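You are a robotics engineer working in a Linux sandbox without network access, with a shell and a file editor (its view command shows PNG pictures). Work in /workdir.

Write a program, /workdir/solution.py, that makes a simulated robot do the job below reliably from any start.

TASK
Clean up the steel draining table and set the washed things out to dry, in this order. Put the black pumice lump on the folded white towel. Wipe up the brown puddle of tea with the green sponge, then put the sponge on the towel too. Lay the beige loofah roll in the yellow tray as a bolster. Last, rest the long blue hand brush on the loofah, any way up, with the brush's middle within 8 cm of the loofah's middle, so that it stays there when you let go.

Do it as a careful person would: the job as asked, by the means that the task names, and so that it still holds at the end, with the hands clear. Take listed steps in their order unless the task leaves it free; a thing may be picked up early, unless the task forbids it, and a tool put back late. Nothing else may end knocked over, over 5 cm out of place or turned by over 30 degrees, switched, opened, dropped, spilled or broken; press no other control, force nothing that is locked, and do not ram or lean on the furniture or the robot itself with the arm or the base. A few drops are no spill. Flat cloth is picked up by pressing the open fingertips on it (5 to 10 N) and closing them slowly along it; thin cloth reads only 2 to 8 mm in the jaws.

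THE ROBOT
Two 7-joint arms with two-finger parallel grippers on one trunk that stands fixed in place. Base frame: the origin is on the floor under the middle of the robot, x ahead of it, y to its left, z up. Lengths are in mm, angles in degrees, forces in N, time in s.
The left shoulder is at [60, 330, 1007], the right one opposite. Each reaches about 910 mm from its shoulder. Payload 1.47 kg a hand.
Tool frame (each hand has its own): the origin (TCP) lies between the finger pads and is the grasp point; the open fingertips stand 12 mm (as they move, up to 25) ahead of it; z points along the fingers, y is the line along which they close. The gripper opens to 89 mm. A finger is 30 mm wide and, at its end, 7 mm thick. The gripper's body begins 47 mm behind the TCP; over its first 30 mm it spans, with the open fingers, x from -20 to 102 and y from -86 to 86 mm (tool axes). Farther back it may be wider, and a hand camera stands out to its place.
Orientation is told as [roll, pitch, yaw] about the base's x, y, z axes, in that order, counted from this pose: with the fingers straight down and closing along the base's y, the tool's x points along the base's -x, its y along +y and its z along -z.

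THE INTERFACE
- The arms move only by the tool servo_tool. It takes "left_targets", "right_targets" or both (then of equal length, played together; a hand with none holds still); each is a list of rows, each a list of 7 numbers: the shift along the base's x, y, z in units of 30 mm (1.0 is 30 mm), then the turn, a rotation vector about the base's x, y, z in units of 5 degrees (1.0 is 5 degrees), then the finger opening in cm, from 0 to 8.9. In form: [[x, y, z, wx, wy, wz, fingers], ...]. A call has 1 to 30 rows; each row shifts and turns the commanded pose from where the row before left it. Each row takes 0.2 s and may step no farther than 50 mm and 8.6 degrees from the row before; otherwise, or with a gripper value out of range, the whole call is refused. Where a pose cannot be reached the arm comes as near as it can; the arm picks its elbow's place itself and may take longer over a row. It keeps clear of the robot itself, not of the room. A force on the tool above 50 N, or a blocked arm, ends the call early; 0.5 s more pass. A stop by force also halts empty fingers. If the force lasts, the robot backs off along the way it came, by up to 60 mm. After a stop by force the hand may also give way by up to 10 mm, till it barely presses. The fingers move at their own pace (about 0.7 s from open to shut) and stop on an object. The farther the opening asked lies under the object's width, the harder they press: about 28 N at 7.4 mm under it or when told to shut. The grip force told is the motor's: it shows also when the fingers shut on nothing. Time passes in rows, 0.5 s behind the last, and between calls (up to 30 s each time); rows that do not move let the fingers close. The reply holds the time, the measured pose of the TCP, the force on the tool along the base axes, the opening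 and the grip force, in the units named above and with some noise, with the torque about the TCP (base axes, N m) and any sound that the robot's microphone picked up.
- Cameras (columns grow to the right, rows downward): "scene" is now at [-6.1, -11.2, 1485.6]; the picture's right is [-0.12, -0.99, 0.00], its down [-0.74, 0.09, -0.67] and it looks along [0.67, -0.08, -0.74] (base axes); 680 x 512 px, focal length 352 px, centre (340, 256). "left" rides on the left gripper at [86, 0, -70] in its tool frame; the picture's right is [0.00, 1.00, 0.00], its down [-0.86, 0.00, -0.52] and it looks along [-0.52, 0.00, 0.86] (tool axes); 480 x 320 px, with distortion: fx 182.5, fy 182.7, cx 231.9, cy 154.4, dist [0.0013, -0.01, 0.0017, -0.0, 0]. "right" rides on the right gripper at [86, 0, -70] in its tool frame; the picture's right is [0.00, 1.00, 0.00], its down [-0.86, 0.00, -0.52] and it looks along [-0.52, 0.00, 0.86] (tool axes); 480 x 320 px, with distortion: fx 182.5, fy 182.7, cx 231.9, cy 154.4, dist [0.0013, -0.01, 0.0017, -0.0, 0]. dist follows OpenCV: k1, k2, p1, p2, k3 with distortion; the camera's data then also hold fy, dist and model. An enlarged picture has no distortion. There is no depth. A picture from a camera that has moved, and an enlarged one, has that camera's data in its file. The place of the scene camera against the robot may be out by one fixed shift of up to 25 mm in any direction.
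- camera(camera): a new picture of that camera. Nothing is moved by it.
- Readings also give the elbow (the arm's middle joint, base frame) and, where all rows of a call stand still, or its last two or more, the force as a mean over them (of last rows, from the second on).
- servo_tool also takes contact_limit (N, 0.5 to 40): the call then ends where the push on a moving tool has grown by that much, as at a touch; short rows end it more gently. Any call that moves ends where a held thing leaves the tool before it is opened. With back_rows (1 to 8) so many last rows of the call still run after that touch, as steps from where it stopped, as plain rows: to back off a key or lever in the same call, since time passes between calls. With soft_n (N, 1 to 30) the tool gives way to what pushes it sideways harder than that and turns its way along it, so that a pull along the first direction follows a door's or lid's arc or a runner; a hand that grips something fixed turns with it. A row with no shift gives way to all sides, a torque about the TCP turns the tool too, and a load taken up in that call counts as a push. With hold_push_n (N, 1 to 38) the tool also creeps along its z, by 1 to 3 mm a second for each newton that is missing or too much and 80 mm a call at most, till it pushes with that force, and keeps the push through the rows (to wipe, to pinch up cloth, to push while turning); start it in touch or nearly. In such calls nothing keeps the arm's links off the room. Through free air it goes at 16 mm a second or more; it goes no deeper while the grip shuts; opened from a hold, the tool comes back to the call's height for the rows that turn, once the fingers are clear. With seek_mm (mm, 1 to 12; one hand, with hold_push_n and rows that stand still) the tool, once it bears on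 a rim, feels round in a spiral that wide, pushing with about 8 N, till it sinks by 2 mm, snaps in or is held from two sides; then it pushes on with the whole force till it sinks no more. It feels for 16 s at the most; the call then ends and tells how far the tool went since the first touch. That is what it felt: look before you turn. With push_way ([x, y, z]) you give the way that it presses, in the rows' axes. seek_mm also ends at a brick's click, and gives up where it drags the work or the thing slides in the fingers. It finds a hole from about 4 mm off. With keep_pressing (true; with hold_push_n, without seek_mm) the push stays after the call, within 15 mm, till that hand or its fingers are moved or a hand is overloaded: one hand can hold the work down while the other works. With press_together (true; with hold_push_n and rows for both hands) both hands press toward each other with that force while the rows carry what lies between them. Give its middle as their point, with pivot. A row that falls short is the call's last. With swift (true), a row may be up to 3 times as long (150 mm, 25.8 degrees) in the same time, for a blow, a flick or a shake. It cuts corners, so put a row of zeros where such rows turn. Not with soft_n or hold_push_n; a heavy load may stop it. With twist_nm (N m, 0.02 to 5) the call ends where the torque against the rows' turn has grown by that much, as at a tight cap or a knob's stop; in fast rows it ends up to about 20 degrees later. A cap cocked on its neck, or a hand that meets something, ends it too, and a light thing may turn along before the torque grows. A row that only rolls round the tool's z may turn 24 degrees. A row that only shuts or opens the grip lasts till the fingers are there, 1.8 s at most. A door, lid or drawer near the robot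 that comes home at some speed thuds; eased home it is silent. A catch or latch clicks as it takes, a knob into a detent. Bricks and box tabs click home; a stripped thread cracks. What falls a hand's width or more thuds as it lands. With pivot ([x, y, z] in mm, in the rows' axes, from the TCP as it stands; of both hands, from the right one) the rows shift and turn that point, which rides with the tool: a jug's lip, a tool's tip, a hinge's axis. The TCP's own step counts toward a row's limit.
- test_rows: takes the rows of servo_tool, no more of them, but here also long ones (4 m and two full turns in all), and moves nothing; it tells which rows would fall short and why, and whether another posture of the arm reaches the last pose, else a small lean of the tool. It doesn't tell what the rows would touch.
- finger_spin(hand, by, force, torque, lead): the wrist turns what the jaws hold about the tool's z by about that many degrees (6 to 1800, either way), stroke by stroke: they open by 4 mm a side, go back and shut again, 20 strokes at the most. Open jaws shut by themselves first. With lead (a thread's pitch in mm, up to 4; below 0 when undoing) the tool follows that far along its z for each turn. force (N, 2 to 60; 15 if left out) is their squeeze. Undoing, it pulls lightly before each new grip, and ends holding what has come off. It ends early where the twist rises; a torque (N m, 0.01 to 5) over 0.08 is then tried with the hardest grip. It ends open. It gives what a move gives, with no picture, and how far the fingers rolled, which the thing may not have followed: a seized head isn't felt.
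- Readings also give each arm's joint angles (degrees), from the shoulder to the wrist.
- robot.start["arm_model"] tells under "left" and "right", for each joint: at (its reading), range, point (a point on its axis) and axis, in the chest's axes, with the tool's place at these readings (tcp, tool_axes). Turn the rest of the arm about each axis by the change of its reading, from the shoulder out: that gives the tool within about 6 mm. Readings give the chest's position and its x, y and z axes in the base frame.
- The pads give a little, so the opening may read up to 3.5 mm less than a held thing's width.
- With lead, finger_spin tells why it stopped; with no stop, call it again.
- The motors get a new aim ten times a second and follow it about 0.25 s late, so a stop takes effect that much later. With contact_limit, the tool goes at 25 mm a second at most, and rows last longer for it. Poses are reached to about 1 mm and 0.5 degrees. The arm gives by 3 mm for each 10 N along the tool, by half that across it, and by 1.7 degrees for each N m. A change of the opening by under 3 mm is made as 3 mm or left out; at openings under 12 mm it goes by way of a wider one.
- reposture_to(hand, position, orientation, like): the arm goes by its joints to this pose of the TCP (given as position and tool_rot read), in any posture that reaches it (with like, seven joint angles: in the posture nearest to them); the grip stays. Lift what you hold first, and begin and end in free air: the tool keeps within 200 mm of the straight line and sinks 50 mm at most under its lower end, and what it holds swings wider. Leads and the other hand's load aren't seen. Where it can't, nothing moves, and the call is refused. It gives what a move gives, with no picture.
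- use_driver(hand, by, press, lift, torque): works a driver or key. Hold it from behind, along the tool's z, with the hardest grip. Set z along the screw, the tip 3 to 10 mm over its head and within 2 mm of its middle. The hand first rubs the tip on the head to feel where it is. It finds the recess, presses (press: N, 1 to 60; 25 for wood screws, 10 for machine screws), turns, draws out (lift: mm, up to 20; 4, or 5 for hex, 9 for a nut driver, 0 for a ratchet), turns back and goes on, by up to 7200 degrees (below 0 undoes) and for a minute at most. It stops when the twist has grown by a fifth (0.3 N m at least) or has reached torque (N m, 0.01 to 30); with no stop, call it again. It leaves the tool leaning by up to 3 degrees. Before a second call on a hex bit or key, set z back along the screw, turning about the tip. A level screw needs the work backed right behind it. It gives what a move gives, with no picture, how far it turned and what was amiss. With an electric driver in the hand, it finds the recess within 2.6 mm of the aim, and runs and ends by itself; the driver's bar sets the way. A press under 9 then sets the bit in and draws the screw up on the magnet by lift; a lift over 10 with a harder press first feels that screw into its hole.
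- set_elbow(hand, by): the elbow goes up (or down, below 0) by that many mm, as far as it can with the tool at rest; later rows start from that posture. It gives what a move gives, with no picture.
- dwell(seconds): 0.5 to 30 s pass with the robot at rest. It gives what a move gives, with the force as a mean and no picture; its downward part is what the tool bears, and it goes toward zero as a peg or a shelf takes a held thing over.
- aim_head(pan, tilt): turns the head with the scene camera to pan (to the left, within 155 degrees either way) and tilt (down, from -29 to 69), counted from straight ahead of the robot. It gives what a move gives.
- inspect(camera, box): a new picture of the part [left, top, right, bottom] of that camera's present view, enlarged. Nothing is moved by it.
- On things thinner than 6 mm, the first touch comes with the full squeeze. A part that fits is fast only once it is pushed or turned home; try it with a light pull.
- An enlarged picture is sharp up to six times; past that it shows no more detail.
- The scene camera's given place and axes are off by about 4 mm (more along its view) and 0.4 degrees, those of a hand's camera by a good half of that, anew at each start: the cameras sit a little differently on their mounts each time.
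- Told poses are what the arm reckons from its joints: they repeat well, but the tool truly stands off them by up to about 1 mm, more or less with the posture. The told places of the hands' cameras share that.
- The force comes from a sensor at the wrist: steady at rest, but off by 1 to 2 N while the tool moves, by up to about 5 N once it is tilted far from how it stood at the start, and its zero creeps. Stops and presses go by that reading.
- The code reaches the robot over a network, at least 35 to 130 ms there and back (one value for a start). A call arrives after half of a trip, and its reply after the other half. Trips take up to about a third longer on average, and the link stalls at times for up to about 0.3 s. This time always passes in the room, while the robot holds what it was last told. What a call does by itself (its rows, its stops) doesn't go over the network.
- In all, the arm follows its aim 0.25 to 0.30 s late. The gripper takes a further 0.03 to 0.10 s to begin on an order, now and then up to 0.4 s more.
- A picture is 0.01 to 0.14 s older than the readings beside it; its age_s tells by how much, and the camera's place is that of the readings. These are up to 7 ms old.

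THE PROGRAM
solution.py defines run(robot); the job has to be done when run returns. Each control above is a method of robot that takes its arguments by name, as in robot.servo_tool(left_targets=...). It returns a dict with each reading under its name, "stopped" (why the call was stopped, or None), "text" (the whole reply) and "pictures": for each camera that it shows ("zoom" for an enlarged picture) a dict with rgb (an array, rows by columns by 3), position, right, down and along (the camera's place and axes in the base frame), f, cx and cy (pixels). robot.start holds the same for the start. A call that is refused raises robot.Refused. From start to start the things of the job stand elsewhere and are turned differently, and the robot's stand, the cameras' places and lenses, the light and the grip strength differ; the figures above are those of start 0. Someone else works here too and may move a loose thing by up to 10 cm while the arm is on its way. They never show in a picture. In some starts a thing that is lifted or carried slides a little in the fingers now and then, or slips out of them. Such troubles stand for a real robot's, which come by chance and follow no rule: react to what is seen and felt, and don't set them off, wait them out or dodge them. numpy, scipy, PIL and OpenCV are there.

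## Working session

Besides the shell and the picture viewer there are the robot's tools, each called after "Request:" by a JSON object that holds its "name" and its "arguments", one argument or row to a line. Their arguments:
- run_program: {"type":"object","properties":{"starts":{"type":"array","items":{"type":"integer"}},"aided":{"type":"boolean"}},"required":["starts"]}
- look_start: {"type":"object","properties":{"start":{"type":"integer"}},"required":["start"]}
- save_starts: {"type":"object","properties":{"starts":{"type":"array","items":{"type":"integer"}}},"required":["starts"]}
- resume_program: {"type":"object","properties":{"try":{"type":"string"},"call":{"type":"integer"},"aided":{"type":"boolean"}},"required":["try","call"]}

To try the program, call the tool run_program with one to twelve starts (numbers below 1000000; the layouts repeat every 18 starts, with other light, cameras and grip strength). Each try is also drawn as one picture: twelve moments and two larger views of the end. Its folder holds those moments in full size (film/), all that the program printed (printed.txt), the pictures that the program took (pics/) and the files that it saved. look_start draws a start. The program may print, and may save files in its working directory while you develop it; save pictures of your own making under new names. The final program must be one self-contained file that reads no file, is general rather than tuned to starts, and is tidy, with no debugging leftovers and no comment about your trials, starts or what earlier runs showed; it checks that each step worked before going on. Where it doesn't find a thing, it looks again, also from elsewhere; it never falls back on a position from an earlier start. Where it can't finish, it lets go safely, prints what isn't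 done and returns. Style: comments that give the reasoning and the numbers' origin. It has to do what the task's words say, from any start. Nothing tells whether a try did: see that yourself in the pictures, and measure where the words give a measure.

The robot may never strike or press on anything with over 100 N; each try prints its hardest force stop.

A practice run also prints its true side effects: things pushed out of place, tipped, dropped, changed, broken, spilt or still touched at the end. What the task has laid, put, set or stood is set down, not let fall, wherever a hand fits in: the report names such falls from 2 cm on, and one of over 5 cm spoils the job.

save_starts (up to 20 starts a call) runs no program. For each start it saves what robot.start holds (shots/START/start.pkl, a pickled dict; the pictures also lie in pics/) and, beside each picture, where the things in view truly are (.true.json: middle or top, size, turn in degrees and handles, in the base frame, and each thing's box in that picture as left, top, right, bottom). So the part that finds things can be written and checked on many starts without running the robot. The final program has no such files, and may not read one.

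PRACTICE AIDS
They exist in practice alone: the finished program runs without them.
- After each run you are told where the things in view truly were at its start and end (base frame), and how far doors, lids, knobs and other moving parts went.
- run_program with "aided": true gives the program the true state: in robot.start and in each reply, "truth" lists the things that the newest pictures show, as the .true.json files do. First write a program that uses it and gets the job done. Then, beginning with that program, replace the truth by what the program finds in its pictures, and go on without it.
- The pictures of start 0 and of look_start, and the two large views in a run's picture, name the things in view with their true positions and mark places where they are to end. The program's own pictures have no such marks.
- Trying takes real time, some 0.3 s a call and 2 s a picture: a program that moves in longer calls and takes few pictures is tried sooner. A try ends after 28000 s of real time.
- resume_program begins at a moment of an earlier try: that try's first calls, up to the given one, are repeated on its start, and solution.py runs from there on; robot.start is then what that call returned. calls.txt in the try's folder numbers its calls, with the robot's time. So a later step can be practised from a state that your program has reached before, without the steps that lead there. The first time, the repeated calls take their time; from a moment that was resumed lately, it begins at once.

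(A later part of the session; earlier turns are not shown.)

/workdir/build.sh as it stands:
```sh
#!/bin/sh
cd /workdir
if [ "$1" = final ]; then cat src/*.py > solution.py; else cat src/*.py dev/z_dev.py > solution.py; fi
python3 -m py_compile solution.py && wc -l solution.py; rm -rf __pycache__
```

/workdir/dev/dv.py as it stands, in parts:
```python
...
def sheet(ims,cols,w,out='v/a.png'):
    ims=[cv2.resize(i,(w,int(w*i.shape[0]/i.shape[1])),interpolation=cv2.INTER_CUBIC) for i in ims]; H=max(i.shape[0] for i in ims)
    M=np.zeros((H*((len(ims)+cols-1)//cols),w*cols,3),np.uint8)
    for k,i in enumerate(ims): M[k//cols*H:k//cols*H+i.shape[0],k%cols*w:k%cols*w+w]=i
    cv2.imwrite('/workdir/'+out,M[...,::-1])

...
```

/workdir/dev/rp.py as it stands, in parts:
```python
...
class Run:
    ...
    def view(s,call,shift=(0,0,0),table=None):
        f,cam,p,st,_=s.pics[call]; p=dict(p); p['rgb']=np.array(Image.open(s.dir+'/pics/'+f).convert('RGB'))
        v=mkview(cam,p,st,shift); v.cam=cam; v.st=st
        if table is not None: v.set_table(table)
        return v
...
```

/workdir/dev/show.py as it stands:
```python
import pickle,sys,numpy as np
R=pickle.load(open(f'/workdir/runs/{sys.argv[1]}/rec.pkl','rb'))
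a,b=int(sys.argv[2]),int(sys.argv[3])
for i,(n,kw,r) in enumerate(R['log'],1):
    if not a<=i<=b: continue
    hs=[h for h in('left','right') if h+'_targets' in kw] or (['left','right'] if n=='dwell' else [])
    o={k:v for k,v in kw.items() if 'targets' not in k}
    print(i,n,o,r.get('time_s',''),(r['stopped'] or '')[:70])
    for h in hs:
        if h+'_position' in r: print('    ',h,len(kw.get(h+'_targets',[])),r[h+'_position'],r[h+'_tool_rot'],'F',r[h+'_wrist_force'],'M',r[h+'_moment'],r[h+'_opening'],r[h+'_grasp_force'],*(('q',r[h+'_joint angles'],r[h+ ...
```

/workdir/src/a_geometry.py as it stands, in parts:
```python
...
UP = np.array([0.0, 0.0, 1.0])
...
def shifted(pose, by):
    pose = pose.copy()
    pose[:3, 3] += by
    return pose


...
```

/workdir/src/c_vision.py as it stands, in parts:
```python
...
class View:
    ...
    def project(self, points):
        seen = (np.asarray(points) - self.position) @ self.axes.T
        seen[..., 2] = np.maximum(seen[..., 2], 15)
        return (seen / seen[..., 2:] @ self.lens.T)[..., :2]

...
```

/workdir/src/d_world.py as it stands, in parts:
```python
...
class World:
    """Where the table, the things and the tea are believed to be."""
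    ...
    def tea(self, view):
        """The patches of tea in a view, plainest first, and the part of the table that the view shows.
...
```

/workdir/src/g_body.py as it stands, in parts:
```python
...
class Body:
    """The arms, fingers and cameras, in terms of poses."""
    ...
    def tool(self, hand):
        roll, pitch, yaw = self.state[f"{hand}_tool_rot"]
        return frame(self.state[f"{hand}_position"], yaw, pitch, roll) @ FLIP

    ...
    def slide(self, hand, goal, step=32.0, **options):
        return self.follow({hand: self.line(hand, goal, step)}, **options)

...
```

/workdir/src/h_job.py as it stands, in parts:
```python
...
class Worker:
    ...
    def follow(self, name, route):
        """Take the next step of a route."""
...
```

View /workdir/v/b.png

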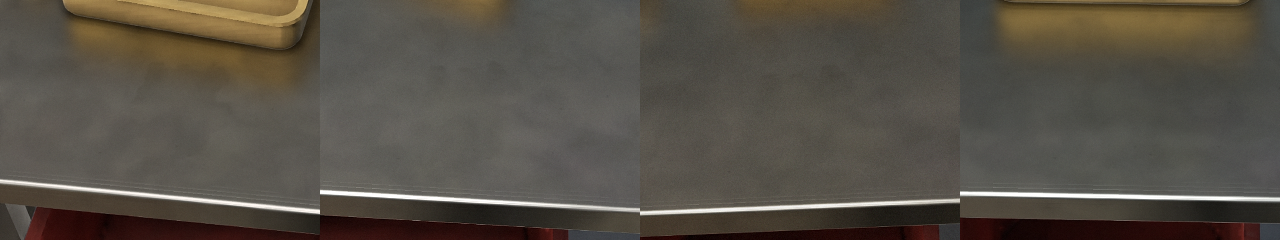

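View /workdir/v/a.png

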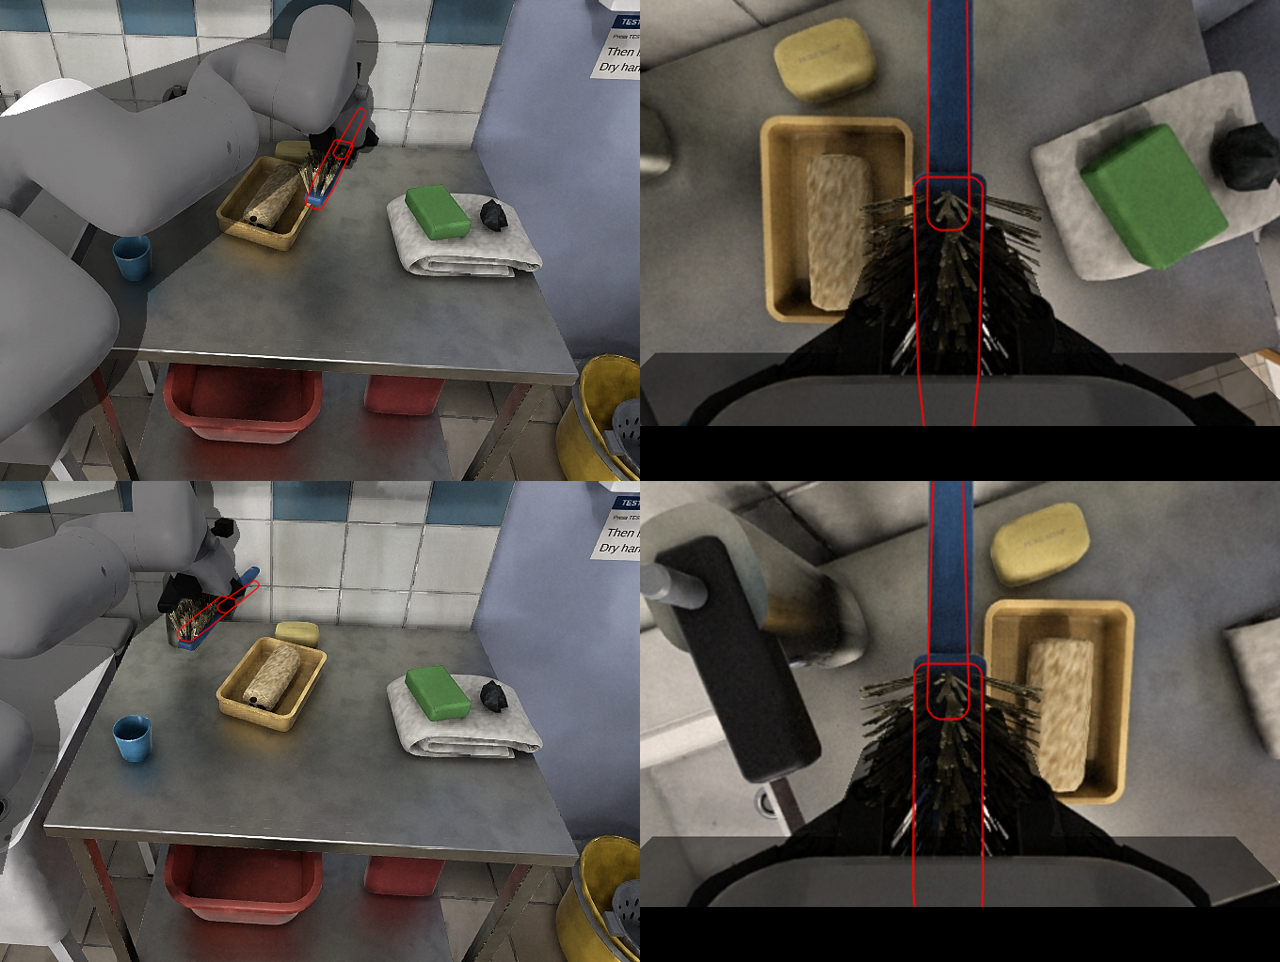

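Request:
{"name": "run_program", "arguments": {
  "starts": [55,57,58,60,61,62,63,65,66,69,70,71],
  "aided": true
}}

```text
start 55: the program ran to its end; ended at 810 s after 374 calls; force stops 0; side effects: none; picture: runs/042_start55/film.png
truly, at the start (base frame, mm): pumice lump middle [438.0, 420.0, 874.0], turned -67.0 degrees; folded hand towel middle [570.0, -200.0, 887.0], turned 180.0 degrees; sponge middle [500.0, -20.0, 876.0]; loofah middle [638.0, 357.0, 891.0], turned 65.0 degrees; pocket finds tray inside top [689.0, 123.0, 864.0], turned -96.0 degrees; hand brush middle [852.0, -144.0, 899.0], turned -116.0 degrees; dosing cup middle [516.0, 350.0, 888.0], turned 180.0 degrees; pocket finds tray middle [689.0, 123.0, 880.0], turned -96.0 degrees
truly, at the end (base frame, mm): pumice lump middle [520.0, -206.0, 929.0], turned 125.0 degrees; folded hand towel middle [570.0, -200.0, 887.0], turned 180.0 degrees; sponge middle [616.0, -207.0, 931.0]; loofah middle [660.0, 124.0, 895.0], turned -93.0 degrees; pocket finds tray inside top [691.0, 122.0, 864.0], turned -96.0 degrees; hand brush middle [728.0, 94.0, 914.0], turned 91.0 degrees; dosing cup middle [516.0, 350.0, 888.0], turned 180.0 degrees
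truly, parts that move: sensor soap dispenser pump rod slides from 0 (shut) to 13 (open) mm: -0 at the start, -0 to -0 on the way, -0 at the end; sensor soap dispenser power button slides from 0 (shut) to 3 (open) mm: -0 at the start, -0 to -0 on the way, -0 at the end; cold tap turns from 0 (shut) to 85 (open) degrees: -0 at the start, -0 to -0 on the way, -0 at the end
Trying again: the left hand got no proper hold.
Trying again: stopped in row 11 (left hand): the force on the tool changed by as much as was asked; the commanded pose now lies on the row's line, as far along as the tool got.
Trying again: the left hand got no proper hold.
Trying again: the left hand got no proper hold.
Trying again: the left hand got no proper hold.
Trying again: the left hand got no proper hold.
Trying again: the left hand got no proper hold.
Trying again: the left hand got no proper hold.
Trying again: the left hand got no proper hold.
Trying again: stopped in row 13 (left hand): the force on the tool changed by as much as was asked; the commanded pose now lies on the row's line, as far along as the tool got.
Trying again: no way was found to move the brush.
Trying again: the brush slipped out of the left hand.
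Trying again: no way was found to move the brush.
Trying again: no way was found to move the brush.
Trying again: no way was found to move the brush.
Trying again: no way was found to move the brush.
Giving up after too many tries.
Not done: rest the brush on the loofah.
cpu 249 s, sim 796 s, 374 calls

start 57: the program ran to its end; ended at 223 s after 115 calls; force stops 0; side effects: none; picture: runs/042_start57/film.png
truly, at the start (base frame, mm): pumice lump middle [479.0, 217.0, 874.0], turned -128.0 degrees; folded hand towel middle [789.0, -249.0, 887.0], turned -109.0 degrees; sponge middle [500.0, -70.0, 876.0]; loofah middle [683.0, 186.0, 891.0], turned -1.0 degrees; pocket finds tray inside top [663.0, 52.0, 864.0], turned 5.0 degrees; hand brush middle [824.0, -70.0, 899.0], turned 180.0 degrees; dosing cup middle [559.0, 300.0, 888.0], turned 180.0 degrees; pocket finds tray middle [663.0, 52.0, 880.0], turned 5.0 degrees
truly, at the end (base frame, mm): pumice lump middle [785.0, -295.0, 929.0], turned 177.0 degrees; folded hand towel middle [789.0, -249.0, 887.0], turned -109.0 degrees; sponge middle [590.0, -175.0, 876.0]; loofah middle [683.0, 186.0, 891.0], turned -1.0 degrees; pocket finds tray inside top [663.0, 52.0, 864.0], turned 5.0 degrees; hand brush middle [824.0, -70.0, 899.0], turned 180.0 degrees; dosing cup middle [559.0, 300.0, 888.0], turned 180.0 degrees
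truly, parts that move: sensor soap dispenser pump rod slides from 0 (shut) to 13 (open) mm: -0 at the start, -0 to -0 on the way, -0 at the end; sensor soap dispenser power button slides from 0 (shut) to 3 (open) mm: -0 at the start, -0 to -0 on the way, -0 at the end
Giving up: the tea does not come off.
Not done: wipe up the tea; put the sponge on the towel; lay the loofah in the tray; rest the brush on the loofah.
cpu 33 s, sim 223 s, 115 calls

start 58: the program ran to its end; ended at 266 s after 130 calls; force stops 0; side effects: none; picture: runs/042_start58/film.png
truly, at the start (base frame, mm): pumice lump middle [558.0, 207.0, 874.0], turned 62.0 degrees; folded hand towel middle [643.0, -240.0, 887.0], turned 7.0 degrees; sponge middle [550.0, -70.0, 876.0]; loofah middle [720.0, 241.0, 891.0], turned 81.0 degrees; pocket finds tray inside top [747.0, 50.0, 864.0], turned -4.0 degrees; hand brush middle [804.0, -82.0, 899.0], turned 8.0 degrees; dosing cup middle [599.0, 300.0, 888.0], turned 180.0 degrees
truly, at the end (base frame, mm): pumice lump middle [687.0, -231.0, 929.0], turned 14.0 degrees; folded hand towel middle [643.0, -240.0, 887.0], turned 7.0 degrees; sponge middle [590.0, -243.0, 931.0]; loofah middle [747.0, 50.0, 895.0], turned -6.0 degrees; hand brush middle [723.0, 57.0, 954.0], turned -8.0 degrees; dosing cup middle [599.0, 300.0, 888.0], turned 180.0 degrees
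truly, parts that move: sensor soap dispenser pump rod slides from 0 (shut) to 13 (open) mm: -0 at the start, -0 to -0 on the way, -0 at the end; sensor soap dispenser power button slides from 0 (shut) to 3 (open) mm: -0 at the start, -0 to -0 on the way, -0 at the end
All done.
cpu 40 s, sim 266 s, 130 calls

start 60: the program ran to its end; ended at 282 s after 135 calls; force stops 0; side effects: none; picture: runs/042_start60/film.png
truly, at the start (base frame, mm): pumice lump middle [593.0, 107.0, 874.0], turned 120.0 degrees; folded hand towel middle [687.0, -247.0, 887.0], turned -172.0 degrees; sponge middle [500.0, -70.0, 876.0]; loofah middle [681.0, 296.0, 891.0], turned 72.0 degrees; pocket finds tray inside top [712.0, 80.0, 864.0], turned -90.0 degrees; hand brush middle [754.0, -92.0, 899.0], turned 6.0 degrees; dosing cup middle [568.0, 300.0, 888.0], turned 180.0 degrees; pocket finds tray middle [712.0, 80.0, 880.0], turned -90.0 degrees
truly, at the end (base frame, mm): pumice lump middle [629.0, -252.0, 929.0], turned -179.0 degrees; folded hand towel middle [687.0, -247.0, 887.0], turned -172.0 degrees; sponge middle [726.0, -247.0, 931.0]; loofah middle [710.0, 86.0, 895.0], turned -90.0 degrees; pocket finds tray inside top [712.0, 80.0, 864.0], turned -90.0 degrees; hand brush middle [710.0, 117.0, 954.0], turned -91.0 degrees; dosing cup middle [568.0, 300.0, 888.0], turned 180.0 degrees
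truly, parts that move: sensor soap dispenser pump rod slides from 0 (shut) to 13 (open) mm: -0 at the start, -0 to -0 on the way, -0 at the end; sensor soap dispenser power button slides from 0 (shut) to 3 (open) mm: -0 at the start, -0 to -0 on the way, -0 at the end; cold tap turns from 0 (shut) to 85 (open) degrees: -0 at the start, -0 to -0 on the way, -0 at the end
Trying again: the left arm fell short.
All done.
cpu 44 s, sim 282 s, 135 calls

start 61: the program ran to its end; ended at 270 s after 139 calls; force stops 0; side effects: none; picture: runs/042_start61/film.png
truly, at the start (base frame, mm): pumice lump middle [500.0, 266.0, 874.0], turned 157.0 degrees; folded hand towel middle [571.0, -208.0, 887.0], turned -2.0 degrees; sponge middle [550.0, -20.0, 876.0]; loofah middle [690.0, 381.0, 891.0], turned 93.0 degrees; pocket finds tray inside top [729.0, 151.0, 864.0], turned 40.0 degrees; hand brush middle [854.0, -20.0, 899.0], turned 180.0 degrees; dosing cup middle [589.0, 350.0, 888.0], turned 180.0 degrees
truly, at the end (base frame, mm): pumice lump middle [526.0, -209.0, 929.0], turned 131.0 degrees; folded hand towel middle [571.0, -208.0, 887.0], turned -2.0 degrees; sponge middle [616.0, -204.0, 931.0]; loofah middle [735.0, 159.0, 895.0], turned 38.0 degrees; hand brush middle [760.0, 185.0, 952.0], turned -140.0 degrees; dosing cup middle [589.0, 350.0, 888.0], turned 180.0 degrees
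truly, parts that move: sensor soap dispenser pump rod slides from 0 (shut) to 13 (open) mm: -0 at the start, -0 to -0 on the way, -0 at the end; sensor soap dispenser power button slides from 0 (shut) to 3 (open) mm: -0 at the start, -0 to -0 on the way, -0 at the end; cold tap turns from 0 (shut) to 85 (open) degrees: -0 at the start, -0 to -0 on the way, -0 at the end
All done.
cpu 36 s, sim 270 s, 139 calls

start 62: the program ran to its end; ended at 266 s after 131 calls; force stops 0; side effects: none; picture: runs/042_start62/film.png
truly, at the start (base frame, mm): pumice lump middle [554.0, 175.0, 874.0], turned 89.0 degrees; folded hand towel middle [612.0, -250.0, 887.0], turned 180.0 degrees; sponge middle [500.0, -70.0, 876.0]; loofah middle [654.0, 328.0, 891.0], turned 79.0 degrees; pocket finds tray inside top [678.0, 52.0, 864.0], turned -12.0 degrees; hand brush middle [778.0, -113.0, 899.0], turned 179.0 degrees; dosing cup middle [558.0, 300.0, 888.0], turned 180.0 degrees; pocket finds tray middle [678.0, 52.0, 880.0], turned -12.0 degrees
truly, at the end (base frame, mm): pumice lump middle [658.0, -256.0, 929.0], turned 0.0 degrees; folded hand towel middle [612.0, -250.0, 887.0], turned 180.0 degrees; sponge middle [559.0, -251.0, 931.0]; loofah middle [673.0, 53.0, 895.0], turned 167.0 degrees; hand brush middle [707.0, 46.0, 954.0], turned 167.0 degrees; dosing cup middle [558.0, 300.0, 888.0], turned 180.0 degrees
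truly, parts that move: sensor soap dispenser pump rod slides from 0 (shut) to 13 (open) mm: -0 at the start, -0 to -0 on the way, -0 at the end; sensor soap dispenser power button slides from 0 (shut) to 3 (open) mm: -0 at the start, -0 to -0 on the way, -0 at the end; cold tap turns from 0 (shut) to 85 (open) degrees: -0 at the start, -0 to -0 on the way, -0 at the end; tap spout turns from 0 (shut) to 60 (open) degrees: 0 at the start, 0 to 0 on the way, 0 at the end
All done.
cpu 41 s, sim 266 s, 131 calls

start 63: the program ran to its end; ended at 344 s after 165 calls; force stops 0; side effects: none; picture: runs/042_start63/film.png
truly, at the start (base frame, mm): pumice lump middle [547.0, 166.0, 874.0], turned -37.0 degrees; folded hand towel middle [643.0, -270.0, 887.0], turned -164.0 degrees; sponge middle [500.0, -70.0, 876.0]; loofah middle [699.0, 258.0, 891.0], turned -73.0 degrees; pocket finds tray inside top [709.0, 50.0, 864.0], turned 180.0 degrees; hand brush middle [814.0, -70.0, 899.0], turned 180.0 degrees; dosing cup middle [549.0, 300.0, 888.0], turned 180.0 degrees
truly, at the end (base frame, mm): pumice lump middle [692.0, -260.0, 929.0], turned -1.0 degrees; folded hand towel middle [643.0, -270.0, 887.0], turned -164.0 degrees; sponge middle [592.0, -280.0, 931.0]; loofah middle [715.0, 51.0, 895.0], turned -1.0 degrees; pocket finds tray inside top [709.0, 50.0, 864.0], turned 180.0 degrees; hand brush middle [758.0, 52.0, 951.0], turned 180.0 degrees; dosing cup middle [549.0, 300.0, 888.0], turned 180.0 degrees
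truly, parts that move: sensor soap dispenser pump rod slides from 0 (shut) to 13 (open) mm: -0 at the start, -0 to -0 on the way, -0 at the end; sensor soap dispenser power button slides from 0 (shut) to 3 (open) mm: -0 at the start, -0 to -0 on the way, -0 at the end; cold tap turns from 0 (shut) to 85 (open) degrees: -0 at the start, -0 to -0 on the way, -0 at the end; tap spout turns from 0 (shut) to 60 (open) degrees: 0 at the start, 0 to 0 on the way, 0 at the end
Trying again: no way was found to move the brush.
Trying again: no way was found to move the brush.
Trying again: no way was found to move the brush.
Trying again: no way was found to move the brush.
Trying again: no way was found to move the brush.
Trying again: no way was found to move the brush.
Trying again: no way was found to move the brush.
Trying again: no way was found to move the brush.
Trying again: no way was found to move the brush.
Trying again: no way was found to move the brush.
Giving up: again and again no way was found to move the brush.
Not done: rest the brush on the loofah.
cpu 91 s, sim 344 s, 165 calls

start 65: the program ran to its end; ended at 302 s after 156 calls; force stops 0; side effects: none; picture: runs/042_start65/film.png
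truly, at the start (base frame, mm): pumice lump middle [479.0, 115.0, 874.0], turned 56.0 degrees; folded hand towel middle [645.0, -307.0, 887.0], turned 166.0 degrees; sponge middle [500.0, -120.0, 876.0]; loofah middle [646.0, 272.0, 891.0], turned 85.0 degrees; pocket finds tray inside top [667.0, 55.0, 864.0], turned -167.0 degrees; hand brush middle [820.0, -120.0, 899.0], turned 180.0 degrees; dosing cup middle [555.0, 250.0, 888.0], turned 180.0 degrees; pocket finds tray middle [667.0, 55.0, 880.0], turned -167.0 degrees
truly, at the end (base frame, mm): pumice lump middle [588.0, -301.0, 929.0], turned -3.0 degrees; folded hand towel middle [645.0, -307.0, 887.0], turned 166.0 degrees; sponge middle [506.0, -115.0, 876.0]; loofah middle [646.0, 272.0, 891.0], turned 85.0 degrees; pocket finds tray inside top [667.0, 55.0, 864.0], turned -167.0 degrees; hand brush middle [820.0, -120.0, 899.0], turned 180.0 degrees; dosing cup middle [555.0, 250.0, 888.0], turned 180.0 degrees
truly, parts that move: sensor soap dispenser pump rod slides from 0 (shut) to 13 (open) mm: -0 at the start, -0 to -0 on the way, -0 at the end; sensor soap dispenser power button slides from 0 (shut) to 3 (open) mm: -0 at the start, -0 to -0 on the way, -0 at the end
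Giving up: the tea does not come off.
Not done: wipe up the tea; put the sponge on the towel; lay the loofah in the tray; rest the brush on the loofah.
cpu 32 s, sim 302 s, 156 calls

start 66: the program ran to its end; ended at 283 s after 144 calls; force stops 0; side effects: none; picture: runs/042_start66/film.png
truly, at the start (base frame, mm): pumice lump middle [444.0, 264.0, 874.0], turned 44.0 degrees; folded hand towel middle [677.0, -280.0, 887.0], turned -89.0 degrees; sponge middle [500.0, -120.0, 876.0]; loofah middle [655.0, 255.0, 891.0], turned 74.0 degrees; pocket finds tray inside top [706.0, 22.0, 864.0], turned -10.0 degrees; hand brush middle [806.0, -120.0, 899.0], turned 180.0 degrees; dosing cup middle [541.0, 250.0, 888.0], turned 180.0 degrees
truly, at the end (base frame, mm): pumice lump middle [690.0, -322.0, 929.0], turned 2.0 degrees; folded hand towel middle [677.0, -280.0, 887.0], turned -89.0 degrees; sponge middle [679.0, -223.0, 931.0]; loofah middle [702.0, 24.0, 895.0], turned -10.0 degrees; hand brush middle [742.0, 18.0, 951.0], turned 170.0 degrees; dosing cup middle [541.0, 250.0, 888.0], turned 180.0 degrees
truly, parts that move: sensor soap dispenser pump rod slides from 0 (shut) to 13 (open) mm: -0 at the start, -0 to -0 on the way, -0 at the end; sensor soap dispenser power button slides from 0 (shut) to 3 (open) mm: -0 at the start, -0 to -0 on the way, -0 at the end; cold tap turns from 0 (shut) to 85 (open) degrees: -0 at the start, -0 to -0 on the way, -0 at the end
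All done.
cpu 46 s, sim 283 s, 144 calls

start 69: the program ran to its end; ended at 235 s after 124 calls; force stops 0; side effects: none; picture: runs/042_start69/film.png
truly, at the start (base frame, mm): pumice lump middle [462.0, 276.0, 874.0], turned -136.0 degrees; folded hand towel middle [716.0, -231.0, 887.0], turned 177.0 degrees; sponge middle [500.0, -70.0, 876.0]; loofah middle [696.0, 230.0, 891.0], turned 180.0 degrees; pocket finds tray inside top [705.0, 112.0, 864.0], turned 179.0 degrees; hand brush middle [807.0, -70.0, 899.0], turned 180.0 degrees; dosing cup middle [542.0, 300.0, 888.0], turned 180.0 degrees
truly, at the end (base frame, mm): pumice lump middle [667.0, -230.0, 929.0], turned -169.0 degrees; folded hand towel middle [716.0, -231.0, 887.0], turned 177.0 degrees; sponge middle [509.0, -56.0, 876.0]; loofah middle [696.0, 230.0, 891.0], turned 180.0 degrees; pocket finds tray inside top [705.0, 112.0, 864.0], turned 179.0 degrees; hand brush middle [807.0, -70.0, 899.0], turned 180.0 degrees; dosing cup middle [542.0, 300.0, 888.0], turned 180.0 degrees
truly, parts that move: sensor soap dispenser pump rod slides from 0 (shut) to 13 (open) mm: -0 at the start, -0 to -0 on the way, -0 at the end; sensor soap dispenser power button slides from 0 (shut) to 3 (open) mm: -0 at the start, -0 to -0 on the way, -0 at the end
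Giving up: the tea does not come off.
Not done: wipe up the tea; put the sponge on the towel; lay the loofah in the tray; rest the brush on the loofah.
cpu 33 s, sim 234 s, 124 calls

start 70: the program ran to its end; ended at 201 s after 103 calls; force stops 0; side effects: none; picture: runs/042_start70/film.png
truly, at the start (base frame, mm): pumice lump middle [516.0, 121.0, 874.0], turned -173.0 degrees; folded hand towel middle [702.0, -298.0, 887.0], turned -180.0 degrees; sponge middle [550.0, -120.0, 876.0]; loofah middle [762.0, 180.0, 891.0], turned 180.0 degrees; pocket finds tray inside top [721.0, 12.0, 864.0], turned -178.0 degrees; hand brush middle [873.0, -120.0, 899.0], turned 180.0 degrees; dosing cup middle [608.0, 250.0, 888.0], turned 180.0 degrees
truly, at the end (base frame, mm): pumice lump middle [657.0, -293.0, 929.0], turned 179.0 degrees; folded hand towel middle [702.0, -298.0, 887.0], turned -180.0 degrees; sponge middle [567.0, -108.0, 876.0]; loofah middle [762.0, 180.0, 891.0], turned 180.0 degrees; pocket finds tray inside top [721.0, 12.0, 864.0], turned -178.0 degrees; hand brush middle [873.0, -120.0, 899.0], turned 180.0 degrees; dosing cup middle [608.0, 250.0, 888.0], turned 180.0 degrees
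truly, parts that move: sensor soap dispenser pump rod slides from 0 (shut) to 13 (open) mm: -0 at the start, -0 to -0 on the way, -0 at the end; sensor soap dispenser power button slides from 0 (shut) to 3 (open) mm: -0 at the start, -0 to -0 on the way, -0 at the end
Giving up: the tea does not come off.
Not done: wipe up the tea; put the sponge on the towel; lay the loofah in the tray; rest the brush on the loofah.
cpu 32 s, sim 201 s, 103 calls

start 71: the program ran to its end; ended at 267 s after 129 calls; force stops 0; side effects: none; picture: runs/042_start71/film.png
truly, at the start (base frame, mm): pumice lump middle [544.0, 224.0, 874.0], turned -15.0 degrees; folded hand towel middle [584.0, -192.0, 887.0], turned -9.0 degrees; sponge middle [500.0, -20.0, 876.0]; loofah middle [674.0, 338.0, 891.0], turned 118.0 degrees; pocket finds tray inside top [678.0, 130.0, 864.0], turned -90.0 degrees; hand brush middle [799.0, -20.0, 899.0], turned 180.0 degrees; dosing cup middle [534.0, 350.0, 888.0], turned 180.0 degrees; pocket finds tray middle [678.0, 130.0, 880.0], turned -90.0 degrees
truly, at the end (base frame, mm): pumice lump middle [533.0, -186.0, 929.0], turned -47.0 degrees; folded hand towel middle [584.0, -192.0, 887.0], turned -9.0 degrees; sponge middle [630.0, -200.0, 931.0]; loofah middle [675.0, 134.0, 895.0], turned 88.0 degrees; pocket finds tray inside top [678.0, 130.0, 864.0], turned -90.0 degrees; hand brush middle [675.0, 96.0, 954.0], turned 88.0 degrees; dosing cup middle [534.0, 350.0, 888.0], turned 180.0 degrees
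truly, parts that move: sensor soap dispenser pump rod slides from 0 (shut) to 13 (open) mm: -0 at the start, -0 to -0 on the way, -0 at the end; sensor soap dispenser power button slides from 0 (shut) to 3 (open) mm: -0 at the start, -0 to -0 on the way, -0 at the end; cold tap turns from 0 (shut) to 85 (open) degrees: -0 at the start, -0 to -0 on the way, -0 at the end; tap spout turns from 0 (shut) to 60 (open) degrees: 0 at the start, 0 to 0 on the way, 0 at the end
All done.
cpu 38 s, sim 266 s, 129 calls
```

```bash
cd /workdir; for s in 57 65 69 70; do echo == $s; grep -E ' tea ' runs/042_start$s/trace.txt | cut -c1-160 | head -4; done; cat > dev/wet.py <<'E'
# the enlarged pictures taken after each wipe, beside the survey's picture of the same place
exec(open('/workdir/dev/rp.py').read())
ims=[]
for n in sys.argv[1:]:
    r=Run(n); calls=[int(l[1:4]) for l in open(r.dir+'/trace.txt') if ' tea ' in l and '**' not in l]
    for c in calls[:2]+calls[-1:]:
        L=[l for l in r.looks if l['call']<=c][-1]; v=r.view(c,L['shift'],L['table']); w=World(L['table']); w.poses=L['after']
        im=v.rgb.copy()
        for p in w.tea(v)[0]:
            cv2.polylines(im,[cv2.convexHull(v.project(p).astype(np.int32))],True,(255,0,0),1)
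        ims.append(im)
sheet(ims,3,420)
E
python3 dev/wet.py 042_start57 042_start65 042_start69 042_start70
```

```text
== 57
[ 11  23.9]   tea [(944, -199, 44), (11, 133, 98)]
[ 54 113.5]   tea [(42, -158, 74), (23, -151, -42), (205, -123, 144)]
[ 63 129.8]   tea [(8, -134, -39), (18, -156, 75)]
[ 76 151.8]   tea [(60, -158, 74)]
== 65
[  9  21.3]   tea [(1016, -196, 49)]
[ 50 103.7]   tea [(121, -127, 12), (109, -153, 118)]
[ 65 129.2]   tea [(66, -128, 9), (199, -154, 117)]
[ 85 169.9]   tea [(58, -128, 10), (188, -154, 117)]
== 69
[  9  21.1]   tea [(1043, -196, 44), (48, -271, -329)]
[ 51 107.1]   tea [(449, -109, 62)]
[ 61 123.2]   tea [(111, -111, 141), (36, -85, 182), (58, -107, 29)]
[ 81 161.8]   tea [(42, -111, 142), (122, -107, 29)]
== 70
[  9  21.5]   tea [(917, -200, 49)]
[ 50 107.0]   tea [(37, -151, 94), (14, -151, -20), (7, -142, -19)]
[ 59 122.7]   tea [(18, -136, -10), (49, -151, 94), (463, -79, 193)]
[ 68 137.3]   tea [(18, -135, -10), (51, -151, 94)]
```

View /workdir/v/a.png

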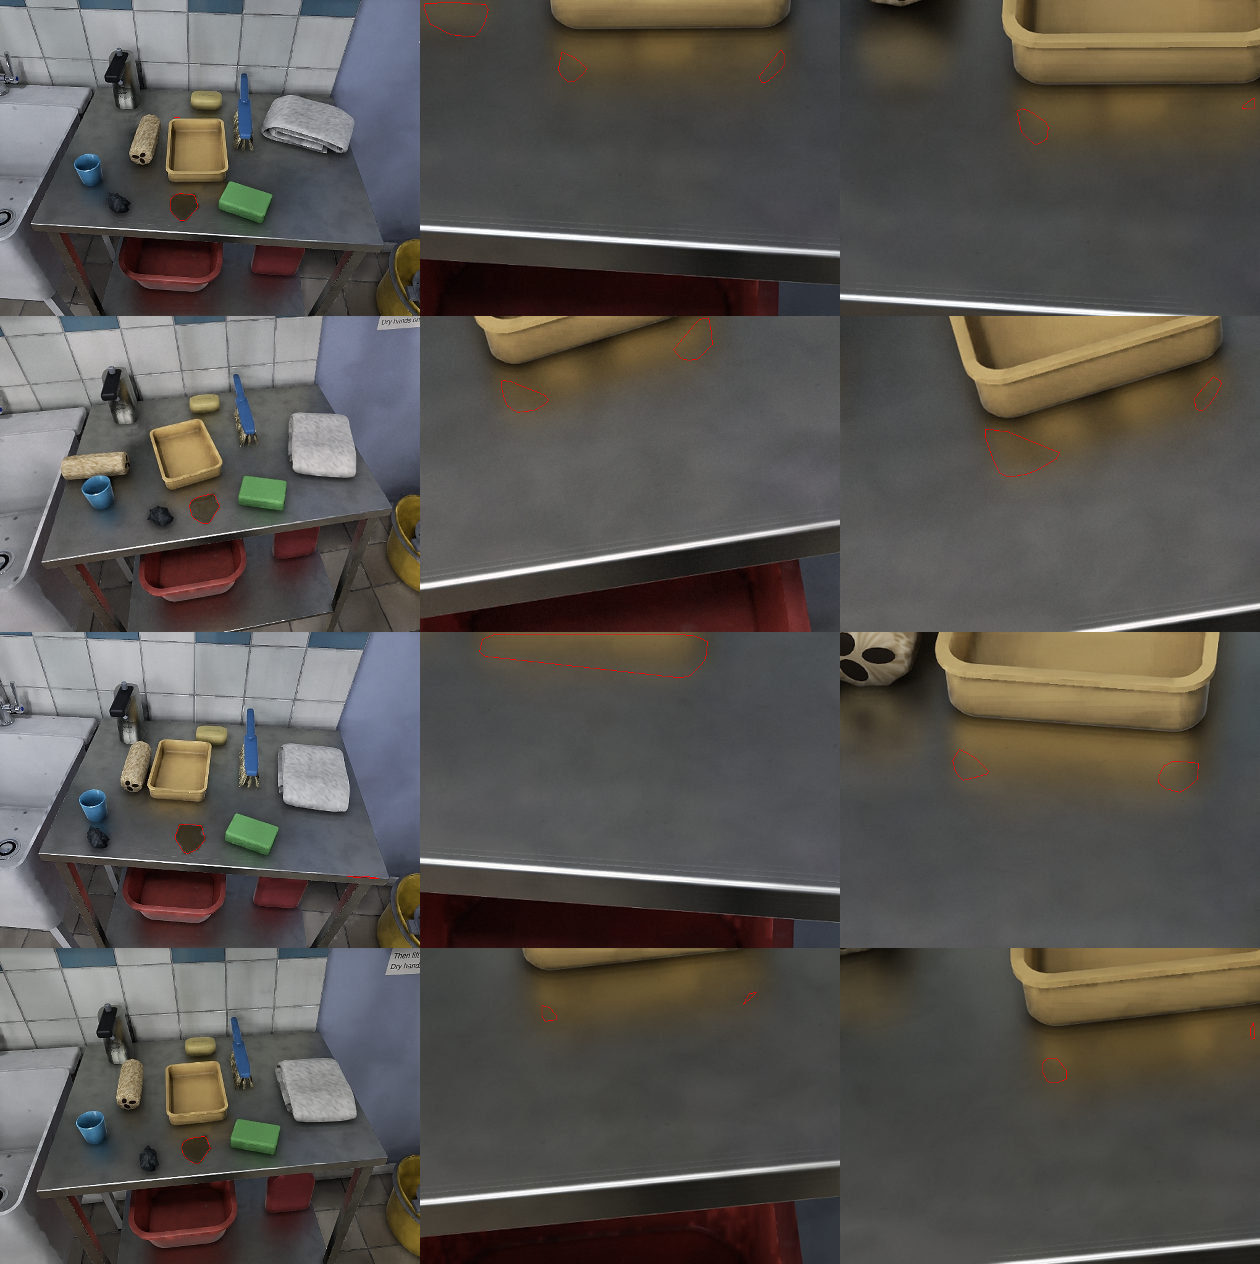

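```bash
cd /workdir && grep -l 'tea' dev/*.py | tr '\n' ' '; ls dev; cat dev/x.sh; for d in runs/*; do [ -d $d/pics ] && echo -n "$(basename $d):$(ls $d/pics | grep -c png) "; done; df -h . | tail -1; grep -E 'route|touch| tea' runs/042_start57/trace.txt | cut -c1-120 | head -12; python3 dev/show.py 042_start57 40 54 | cut -c1-150
```

```text
dev/t6.py dev/t7.py dev/wet.py dev/z_dev.py c1.py
c2.py
data.py
dv.py
e1.py
e10.py
e11.py
e12.py
e13.py
e14.py
e15.py
e16.py
e17.py
e18.py
e19.py
e2.py
e20.py
e21.py
e3.py
e4.py
e5.py
e6.py
e7.py
e8.py
e9.py
ed.py
eh.py
lay.py
lib0.py
p1.py
rp.py
show.py
src_v1
t1.py
t10.py
t11.py
t12.py
t13.py
t14.py
t15.py
t16.py
t2.py
t20.py
t21.py
t22.py
t3.py
t4.py
t5.py
t6.py
t7.py
t8.py
t9.py
wet.py
x.sh
z_dev.py
#!/bin/sh
# build an experiment: dev build + a file that redefines _run
cd /workdir; cat src/*.py dev/z_dev.py dev/$1.py > solution.py; python3 -m py_compile solution.py; rm -rf __pycache__
002_start0:11 003_start1:15 004_start16:7 004_start7:7 005_start13:18 006_start13:13 007_start13:18 008_start13:4 009_start13:3 010_start13:7 011_start13:7 012_start13:3 013_start13:13 014_start13:3 015_start13:15 016_start13:4 017_start13:6 018_start13:8 019_start13:4 020_start13:10 021_start13:10 022_start13:19 023_start13:5 024_start13:10 025_start13:5 026_start13:5 027_start13:17 028_start13:11 029_start13:8 030_start18:7 030_start19:7 030_start20:7 030_start21:7 030_start22:7 030_start28:7 031_start23:7 031_start24:7 031_start25:7 031_start26:7 031_start27:7 031_start29:7 031_start30:7 031_start31:7 031_start46:7 032_start13:146 033_start13:2 035_start0:48 035_start13:52 035_start5:75 036_start16:41 037_start16:89 039_start10:140 039_start14:142 039_start2:142 040_start10:94 040_start14:42 040_start2:42 041_start36:48 041_start41:48 041_start49:48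 041_start64:45 042_start55:158 042_start57:44 042_start58:42 042_start60:44 042_start61:42 042_start62:42 042_start63:70 042_start65:44 042_start66:51 042_start69:44 042_start70:44 042_start71:42 /dev/vda        252G  2.8G   79G   4% /
[ 11  23.9]   tea [(944, -199, 44), (11, 133, 98)]
[ 11  23.9] route pumice 1.7 R[x2 w39 lean22 st538 tw26 b81] towel R[x2 w39 lean22 st574 tw-3 b83] (782,-294,928)
[ 19  42.6] route pumice 0.5 R[x2 w39 lean22 st528 tw1 b79] towel R[x2 w39 lean22 st574 tw-3 b83] (782,-294,928)
[ 25  55.3]   touch gap 2.1
[ 29  61.1] route sponge 1.7 R[x-5 w66 lean32 st350 tw49 b82] towel R[x-5 w66 lean32 st572 tw7 b72] (811,-202,930)
[ 44  91.5]   touch gap 7.6
[ 49 103.4]   touch gap 7.3
[ 54 113.5]   tea [(42, -158, 74), (23, -151, -42), (205, -123, 144)]
[ 59 124.7]   touch gap 7.3
[ 63 129.8]   tea [(8, -134, -39), (18, -156, 75)]
[ 68 140.3]   touch gap 8.1
[ 72 147.4]   touch gap 7.6
40 camera {'camera': 'right'}  
41 servo_tool {} 84.7 
     right 11 [488.3, -29.2, 969.0] [-0.3, 26.4, -145.5] F [0.2, -0.6, -0.4] M [0.05, -0.03, 0.06] 44.5 6.8
42 servo_tool {} 87.5 
     right 11 [477.5, 16.4, 926.1] [0.1, 31.8, -179.7] F [0.2, 0.7, -0.5] M [-0.13, -0.04, -0.05] 44.5 6.9
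43 servo_tool {'contact_limit': 4} 89.5 
     right 7 [477.3, 15.9, 906.7] [0.0, 32.1, 179.8] F [0.2, 0.4, -0.4] M [-0.1, -0.03, -0.02] 44.5 6.6
44 servo_tool {'contact_limit': 2.5} 91.5 stopped in row 7 (right hand): the force on the tool changed by as muc
     right 19 [477.4, 16.0, 899.8] [0.0, 32.1, 179.8] F [0.0, 0.5, 0.8] M [-0.11, -0.07, -0.04] 44.5 7.4
45 servo_tool {'hold_push_n': 6, 'push_way': [0, 0, -1]} 96.5 
     right 22 [477.5, 19.8, 892.5] [-0.5, 32.4, 179.8] F [-0.1, 3.1, 5.8] M [-0.04, -0.03, -0.02] 45.2 8.5
46 servo_tool {} 98.3 
     right 6 [478.2, 15.7, 928.7] [0.0, 32.0, 179.6] F [0.3, 0.5, -0.8] M [-0.11, -0.05, -0.05] 44.5 6.9
47 servo_tool {} 99.2 
     right 1 [487.7, 16.1, 927.4] [-0.1, 32.0, -179.9] F [0.3, 0.4, -0.4] M [-0.1, -0.01, -0.03] 44.5 6.2
48 servo_tool {'contact_limit': 4} 101.4 
     right 8 [487.2, 15.9, 905.3] [0.0, 32.0, -179.8] F [0.3, 0.7, -0.2] M [-0.13, -0.01, -0.06] 44.5 6.4
49 servo_tool {'contact_limit': 2.5} 103.4 stopped in row 7 (right hand): the force on the tool changed by as muc
     right 18 [487.2, 16.6, 899.5] [0.0, 32.0, -179.8] F [0.3, 0.4, 1.3] M [-0.15, -0.01, -0.05] 44.5 7.4
50 servo_tool {'hold_push_n': 6, 'push_way': [0, 0, -1]} 108.4 
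     right 22 [487.2, 19.5, 892.7] [-0.5, 32.3, -179.9] F [0.2, 3.0, 5.3] M [-0.03, -0.06, -0.02] 45.2 8.5
51 servo_tool {} 110.2 
     right 6 [487.0, 16.4, 928.9] [0.0, 31.9, 179.9] F [0.5, 0.4, -0.7] M [-0.1, -0.02, -0.03] 44.5 6.5
52 servo_tool {} 113.5 
     right 13 [487.1, -184.6, 1018.3] [0.0, 31.8, 179.9] F [0.4, 0.5, -0.3] M [-0.12, 0.0, -0.03] 44.5 6.1
53 inspect {'camera': 'scene', 'box': [157, 135, 545, 335]}  
54 inspect {'camera': 'scene', 'box': [286, 251, 374, 321]}  
```

```bash
cd /workdir && cat > dev/e22.py <<'E'
def _run(robot):
    b=Body(robot); h='right'; b.opening[h]=42.0; T0=b.tool(h)
    def shot():
        b.slide(h,shifted(b.tool(h),40*UP)); b.slide(h,shifted(T0,(0,-200,90))); b.robot.inspect(camera='scene',box=[286,251,374,321]); b.robot.inspect(camera='scene',box=[157,135,545,335])
    shot()
    for dx,y0,y1 in ((-55,0,110),(0,0,25),(0,0,50),(0,40,110)):
        b.slide(h,shifted(T0,(dx,y0,0))); b.slide(h,shifted(T0,(dx,y0,-40)),step=3,contact_limit=2.5); T=b.tool(h)
        b.follow({h:[shifted(T,(0,y,0)) for y in np.linspace(0,y1-y0,1+(y1-y0)//10)]},hold_push_n=6,push_way=[0,0,-1]); shot()
E
dev/x.sh e22
```

```text
(no output)
```

Request:
{"name": "resume_program", "arguments": {
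  "try": "042_start57",
  "call": 42
}}

```text
start 57: the program ran to its end; ended at 144 s after 32 calls; force stops 0; side effects: green sponge is still touched; picture: runs/043_start57/film.png
truly, at the start (base frame, mm): pumice lump middle [479.0, 217.0, 874.0], turned -128.0 degrees; folded hand towel middle [789.0, -249.0, 887.0], turned -109.0 degrees; sponge middle [500.0, -70.0, 876.0]; loofah middle [683.0, 186.0, 891.0], turned -1.0 degrees; pocket finds tray inside top [663.0, 52.0, 864.0], turned 5.0 degrees; hand brush middle [824.0, -70.0, 899.0], turned 180.0 degrees; dosing cup middle [559.0, 300.0, 888.0], turned 180.0 degrees; pocket finds tray middle [663.0, 52.0, 880.0], turned 5.0 degrees
truly, at the end (base frame, mm): pumice lump middle [785.0, -295.0, 929.0], turned 177.0 degrees; folded hand towel middle [789.0, -249.0, 887.0], turned -109.0 degrees; sponge middle [485.0, -183.0, 993.0]; loofah middle [683.0, 186.0, 891.0], turned -1.0 degrees; pocket finds tray inside top [663.0, 52.0, 864.0], turned 5.0 degrees; hand brush middle [824.0, -70.0, 899.0], turned 180.0 degrees; pocket finds tray middle [663.0, 52.0, 880.0], turned 5.0 degrees; dosing cup middle [559.0, 300.0, 888.0], turned 180.0 degrees
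truly, parts that move: sensor soap dispenser pump rod slides from 0 (shut) to 13 (open) mm: -0 at the start, -0 to -0 on the way, -0 at the end; sensor soap dispenser power button slides from 0 (shut) to 3 (open) mm: -0 at the start, -0 to -0 on the way, -0 at the end
cpu 0 s, sim 144 s, 32 calls
```

```bash
cd /workdir && ./build.sh && ls runs/043_start57/pics | grep png | tr '\n' ' '; python3 - <<'E'
exec(open('/workdir/dev/rp.py').read())
fs=sorted(glob.glob('runs/043_start57/pics/*zoom*.png'))
sheet([np.array(Image.open(f).convert('RGB')) for f in fs[-10::2]],3,420)
E
```

```text
1851 solution.py
061_zoom.png 062_zoom.png 070_zoom.png 071_zoom.png 078_zoom.png 079_zoom.png 087_zoom.png 088_zoom.png 095_zoom.png 096_zoom.png 
```

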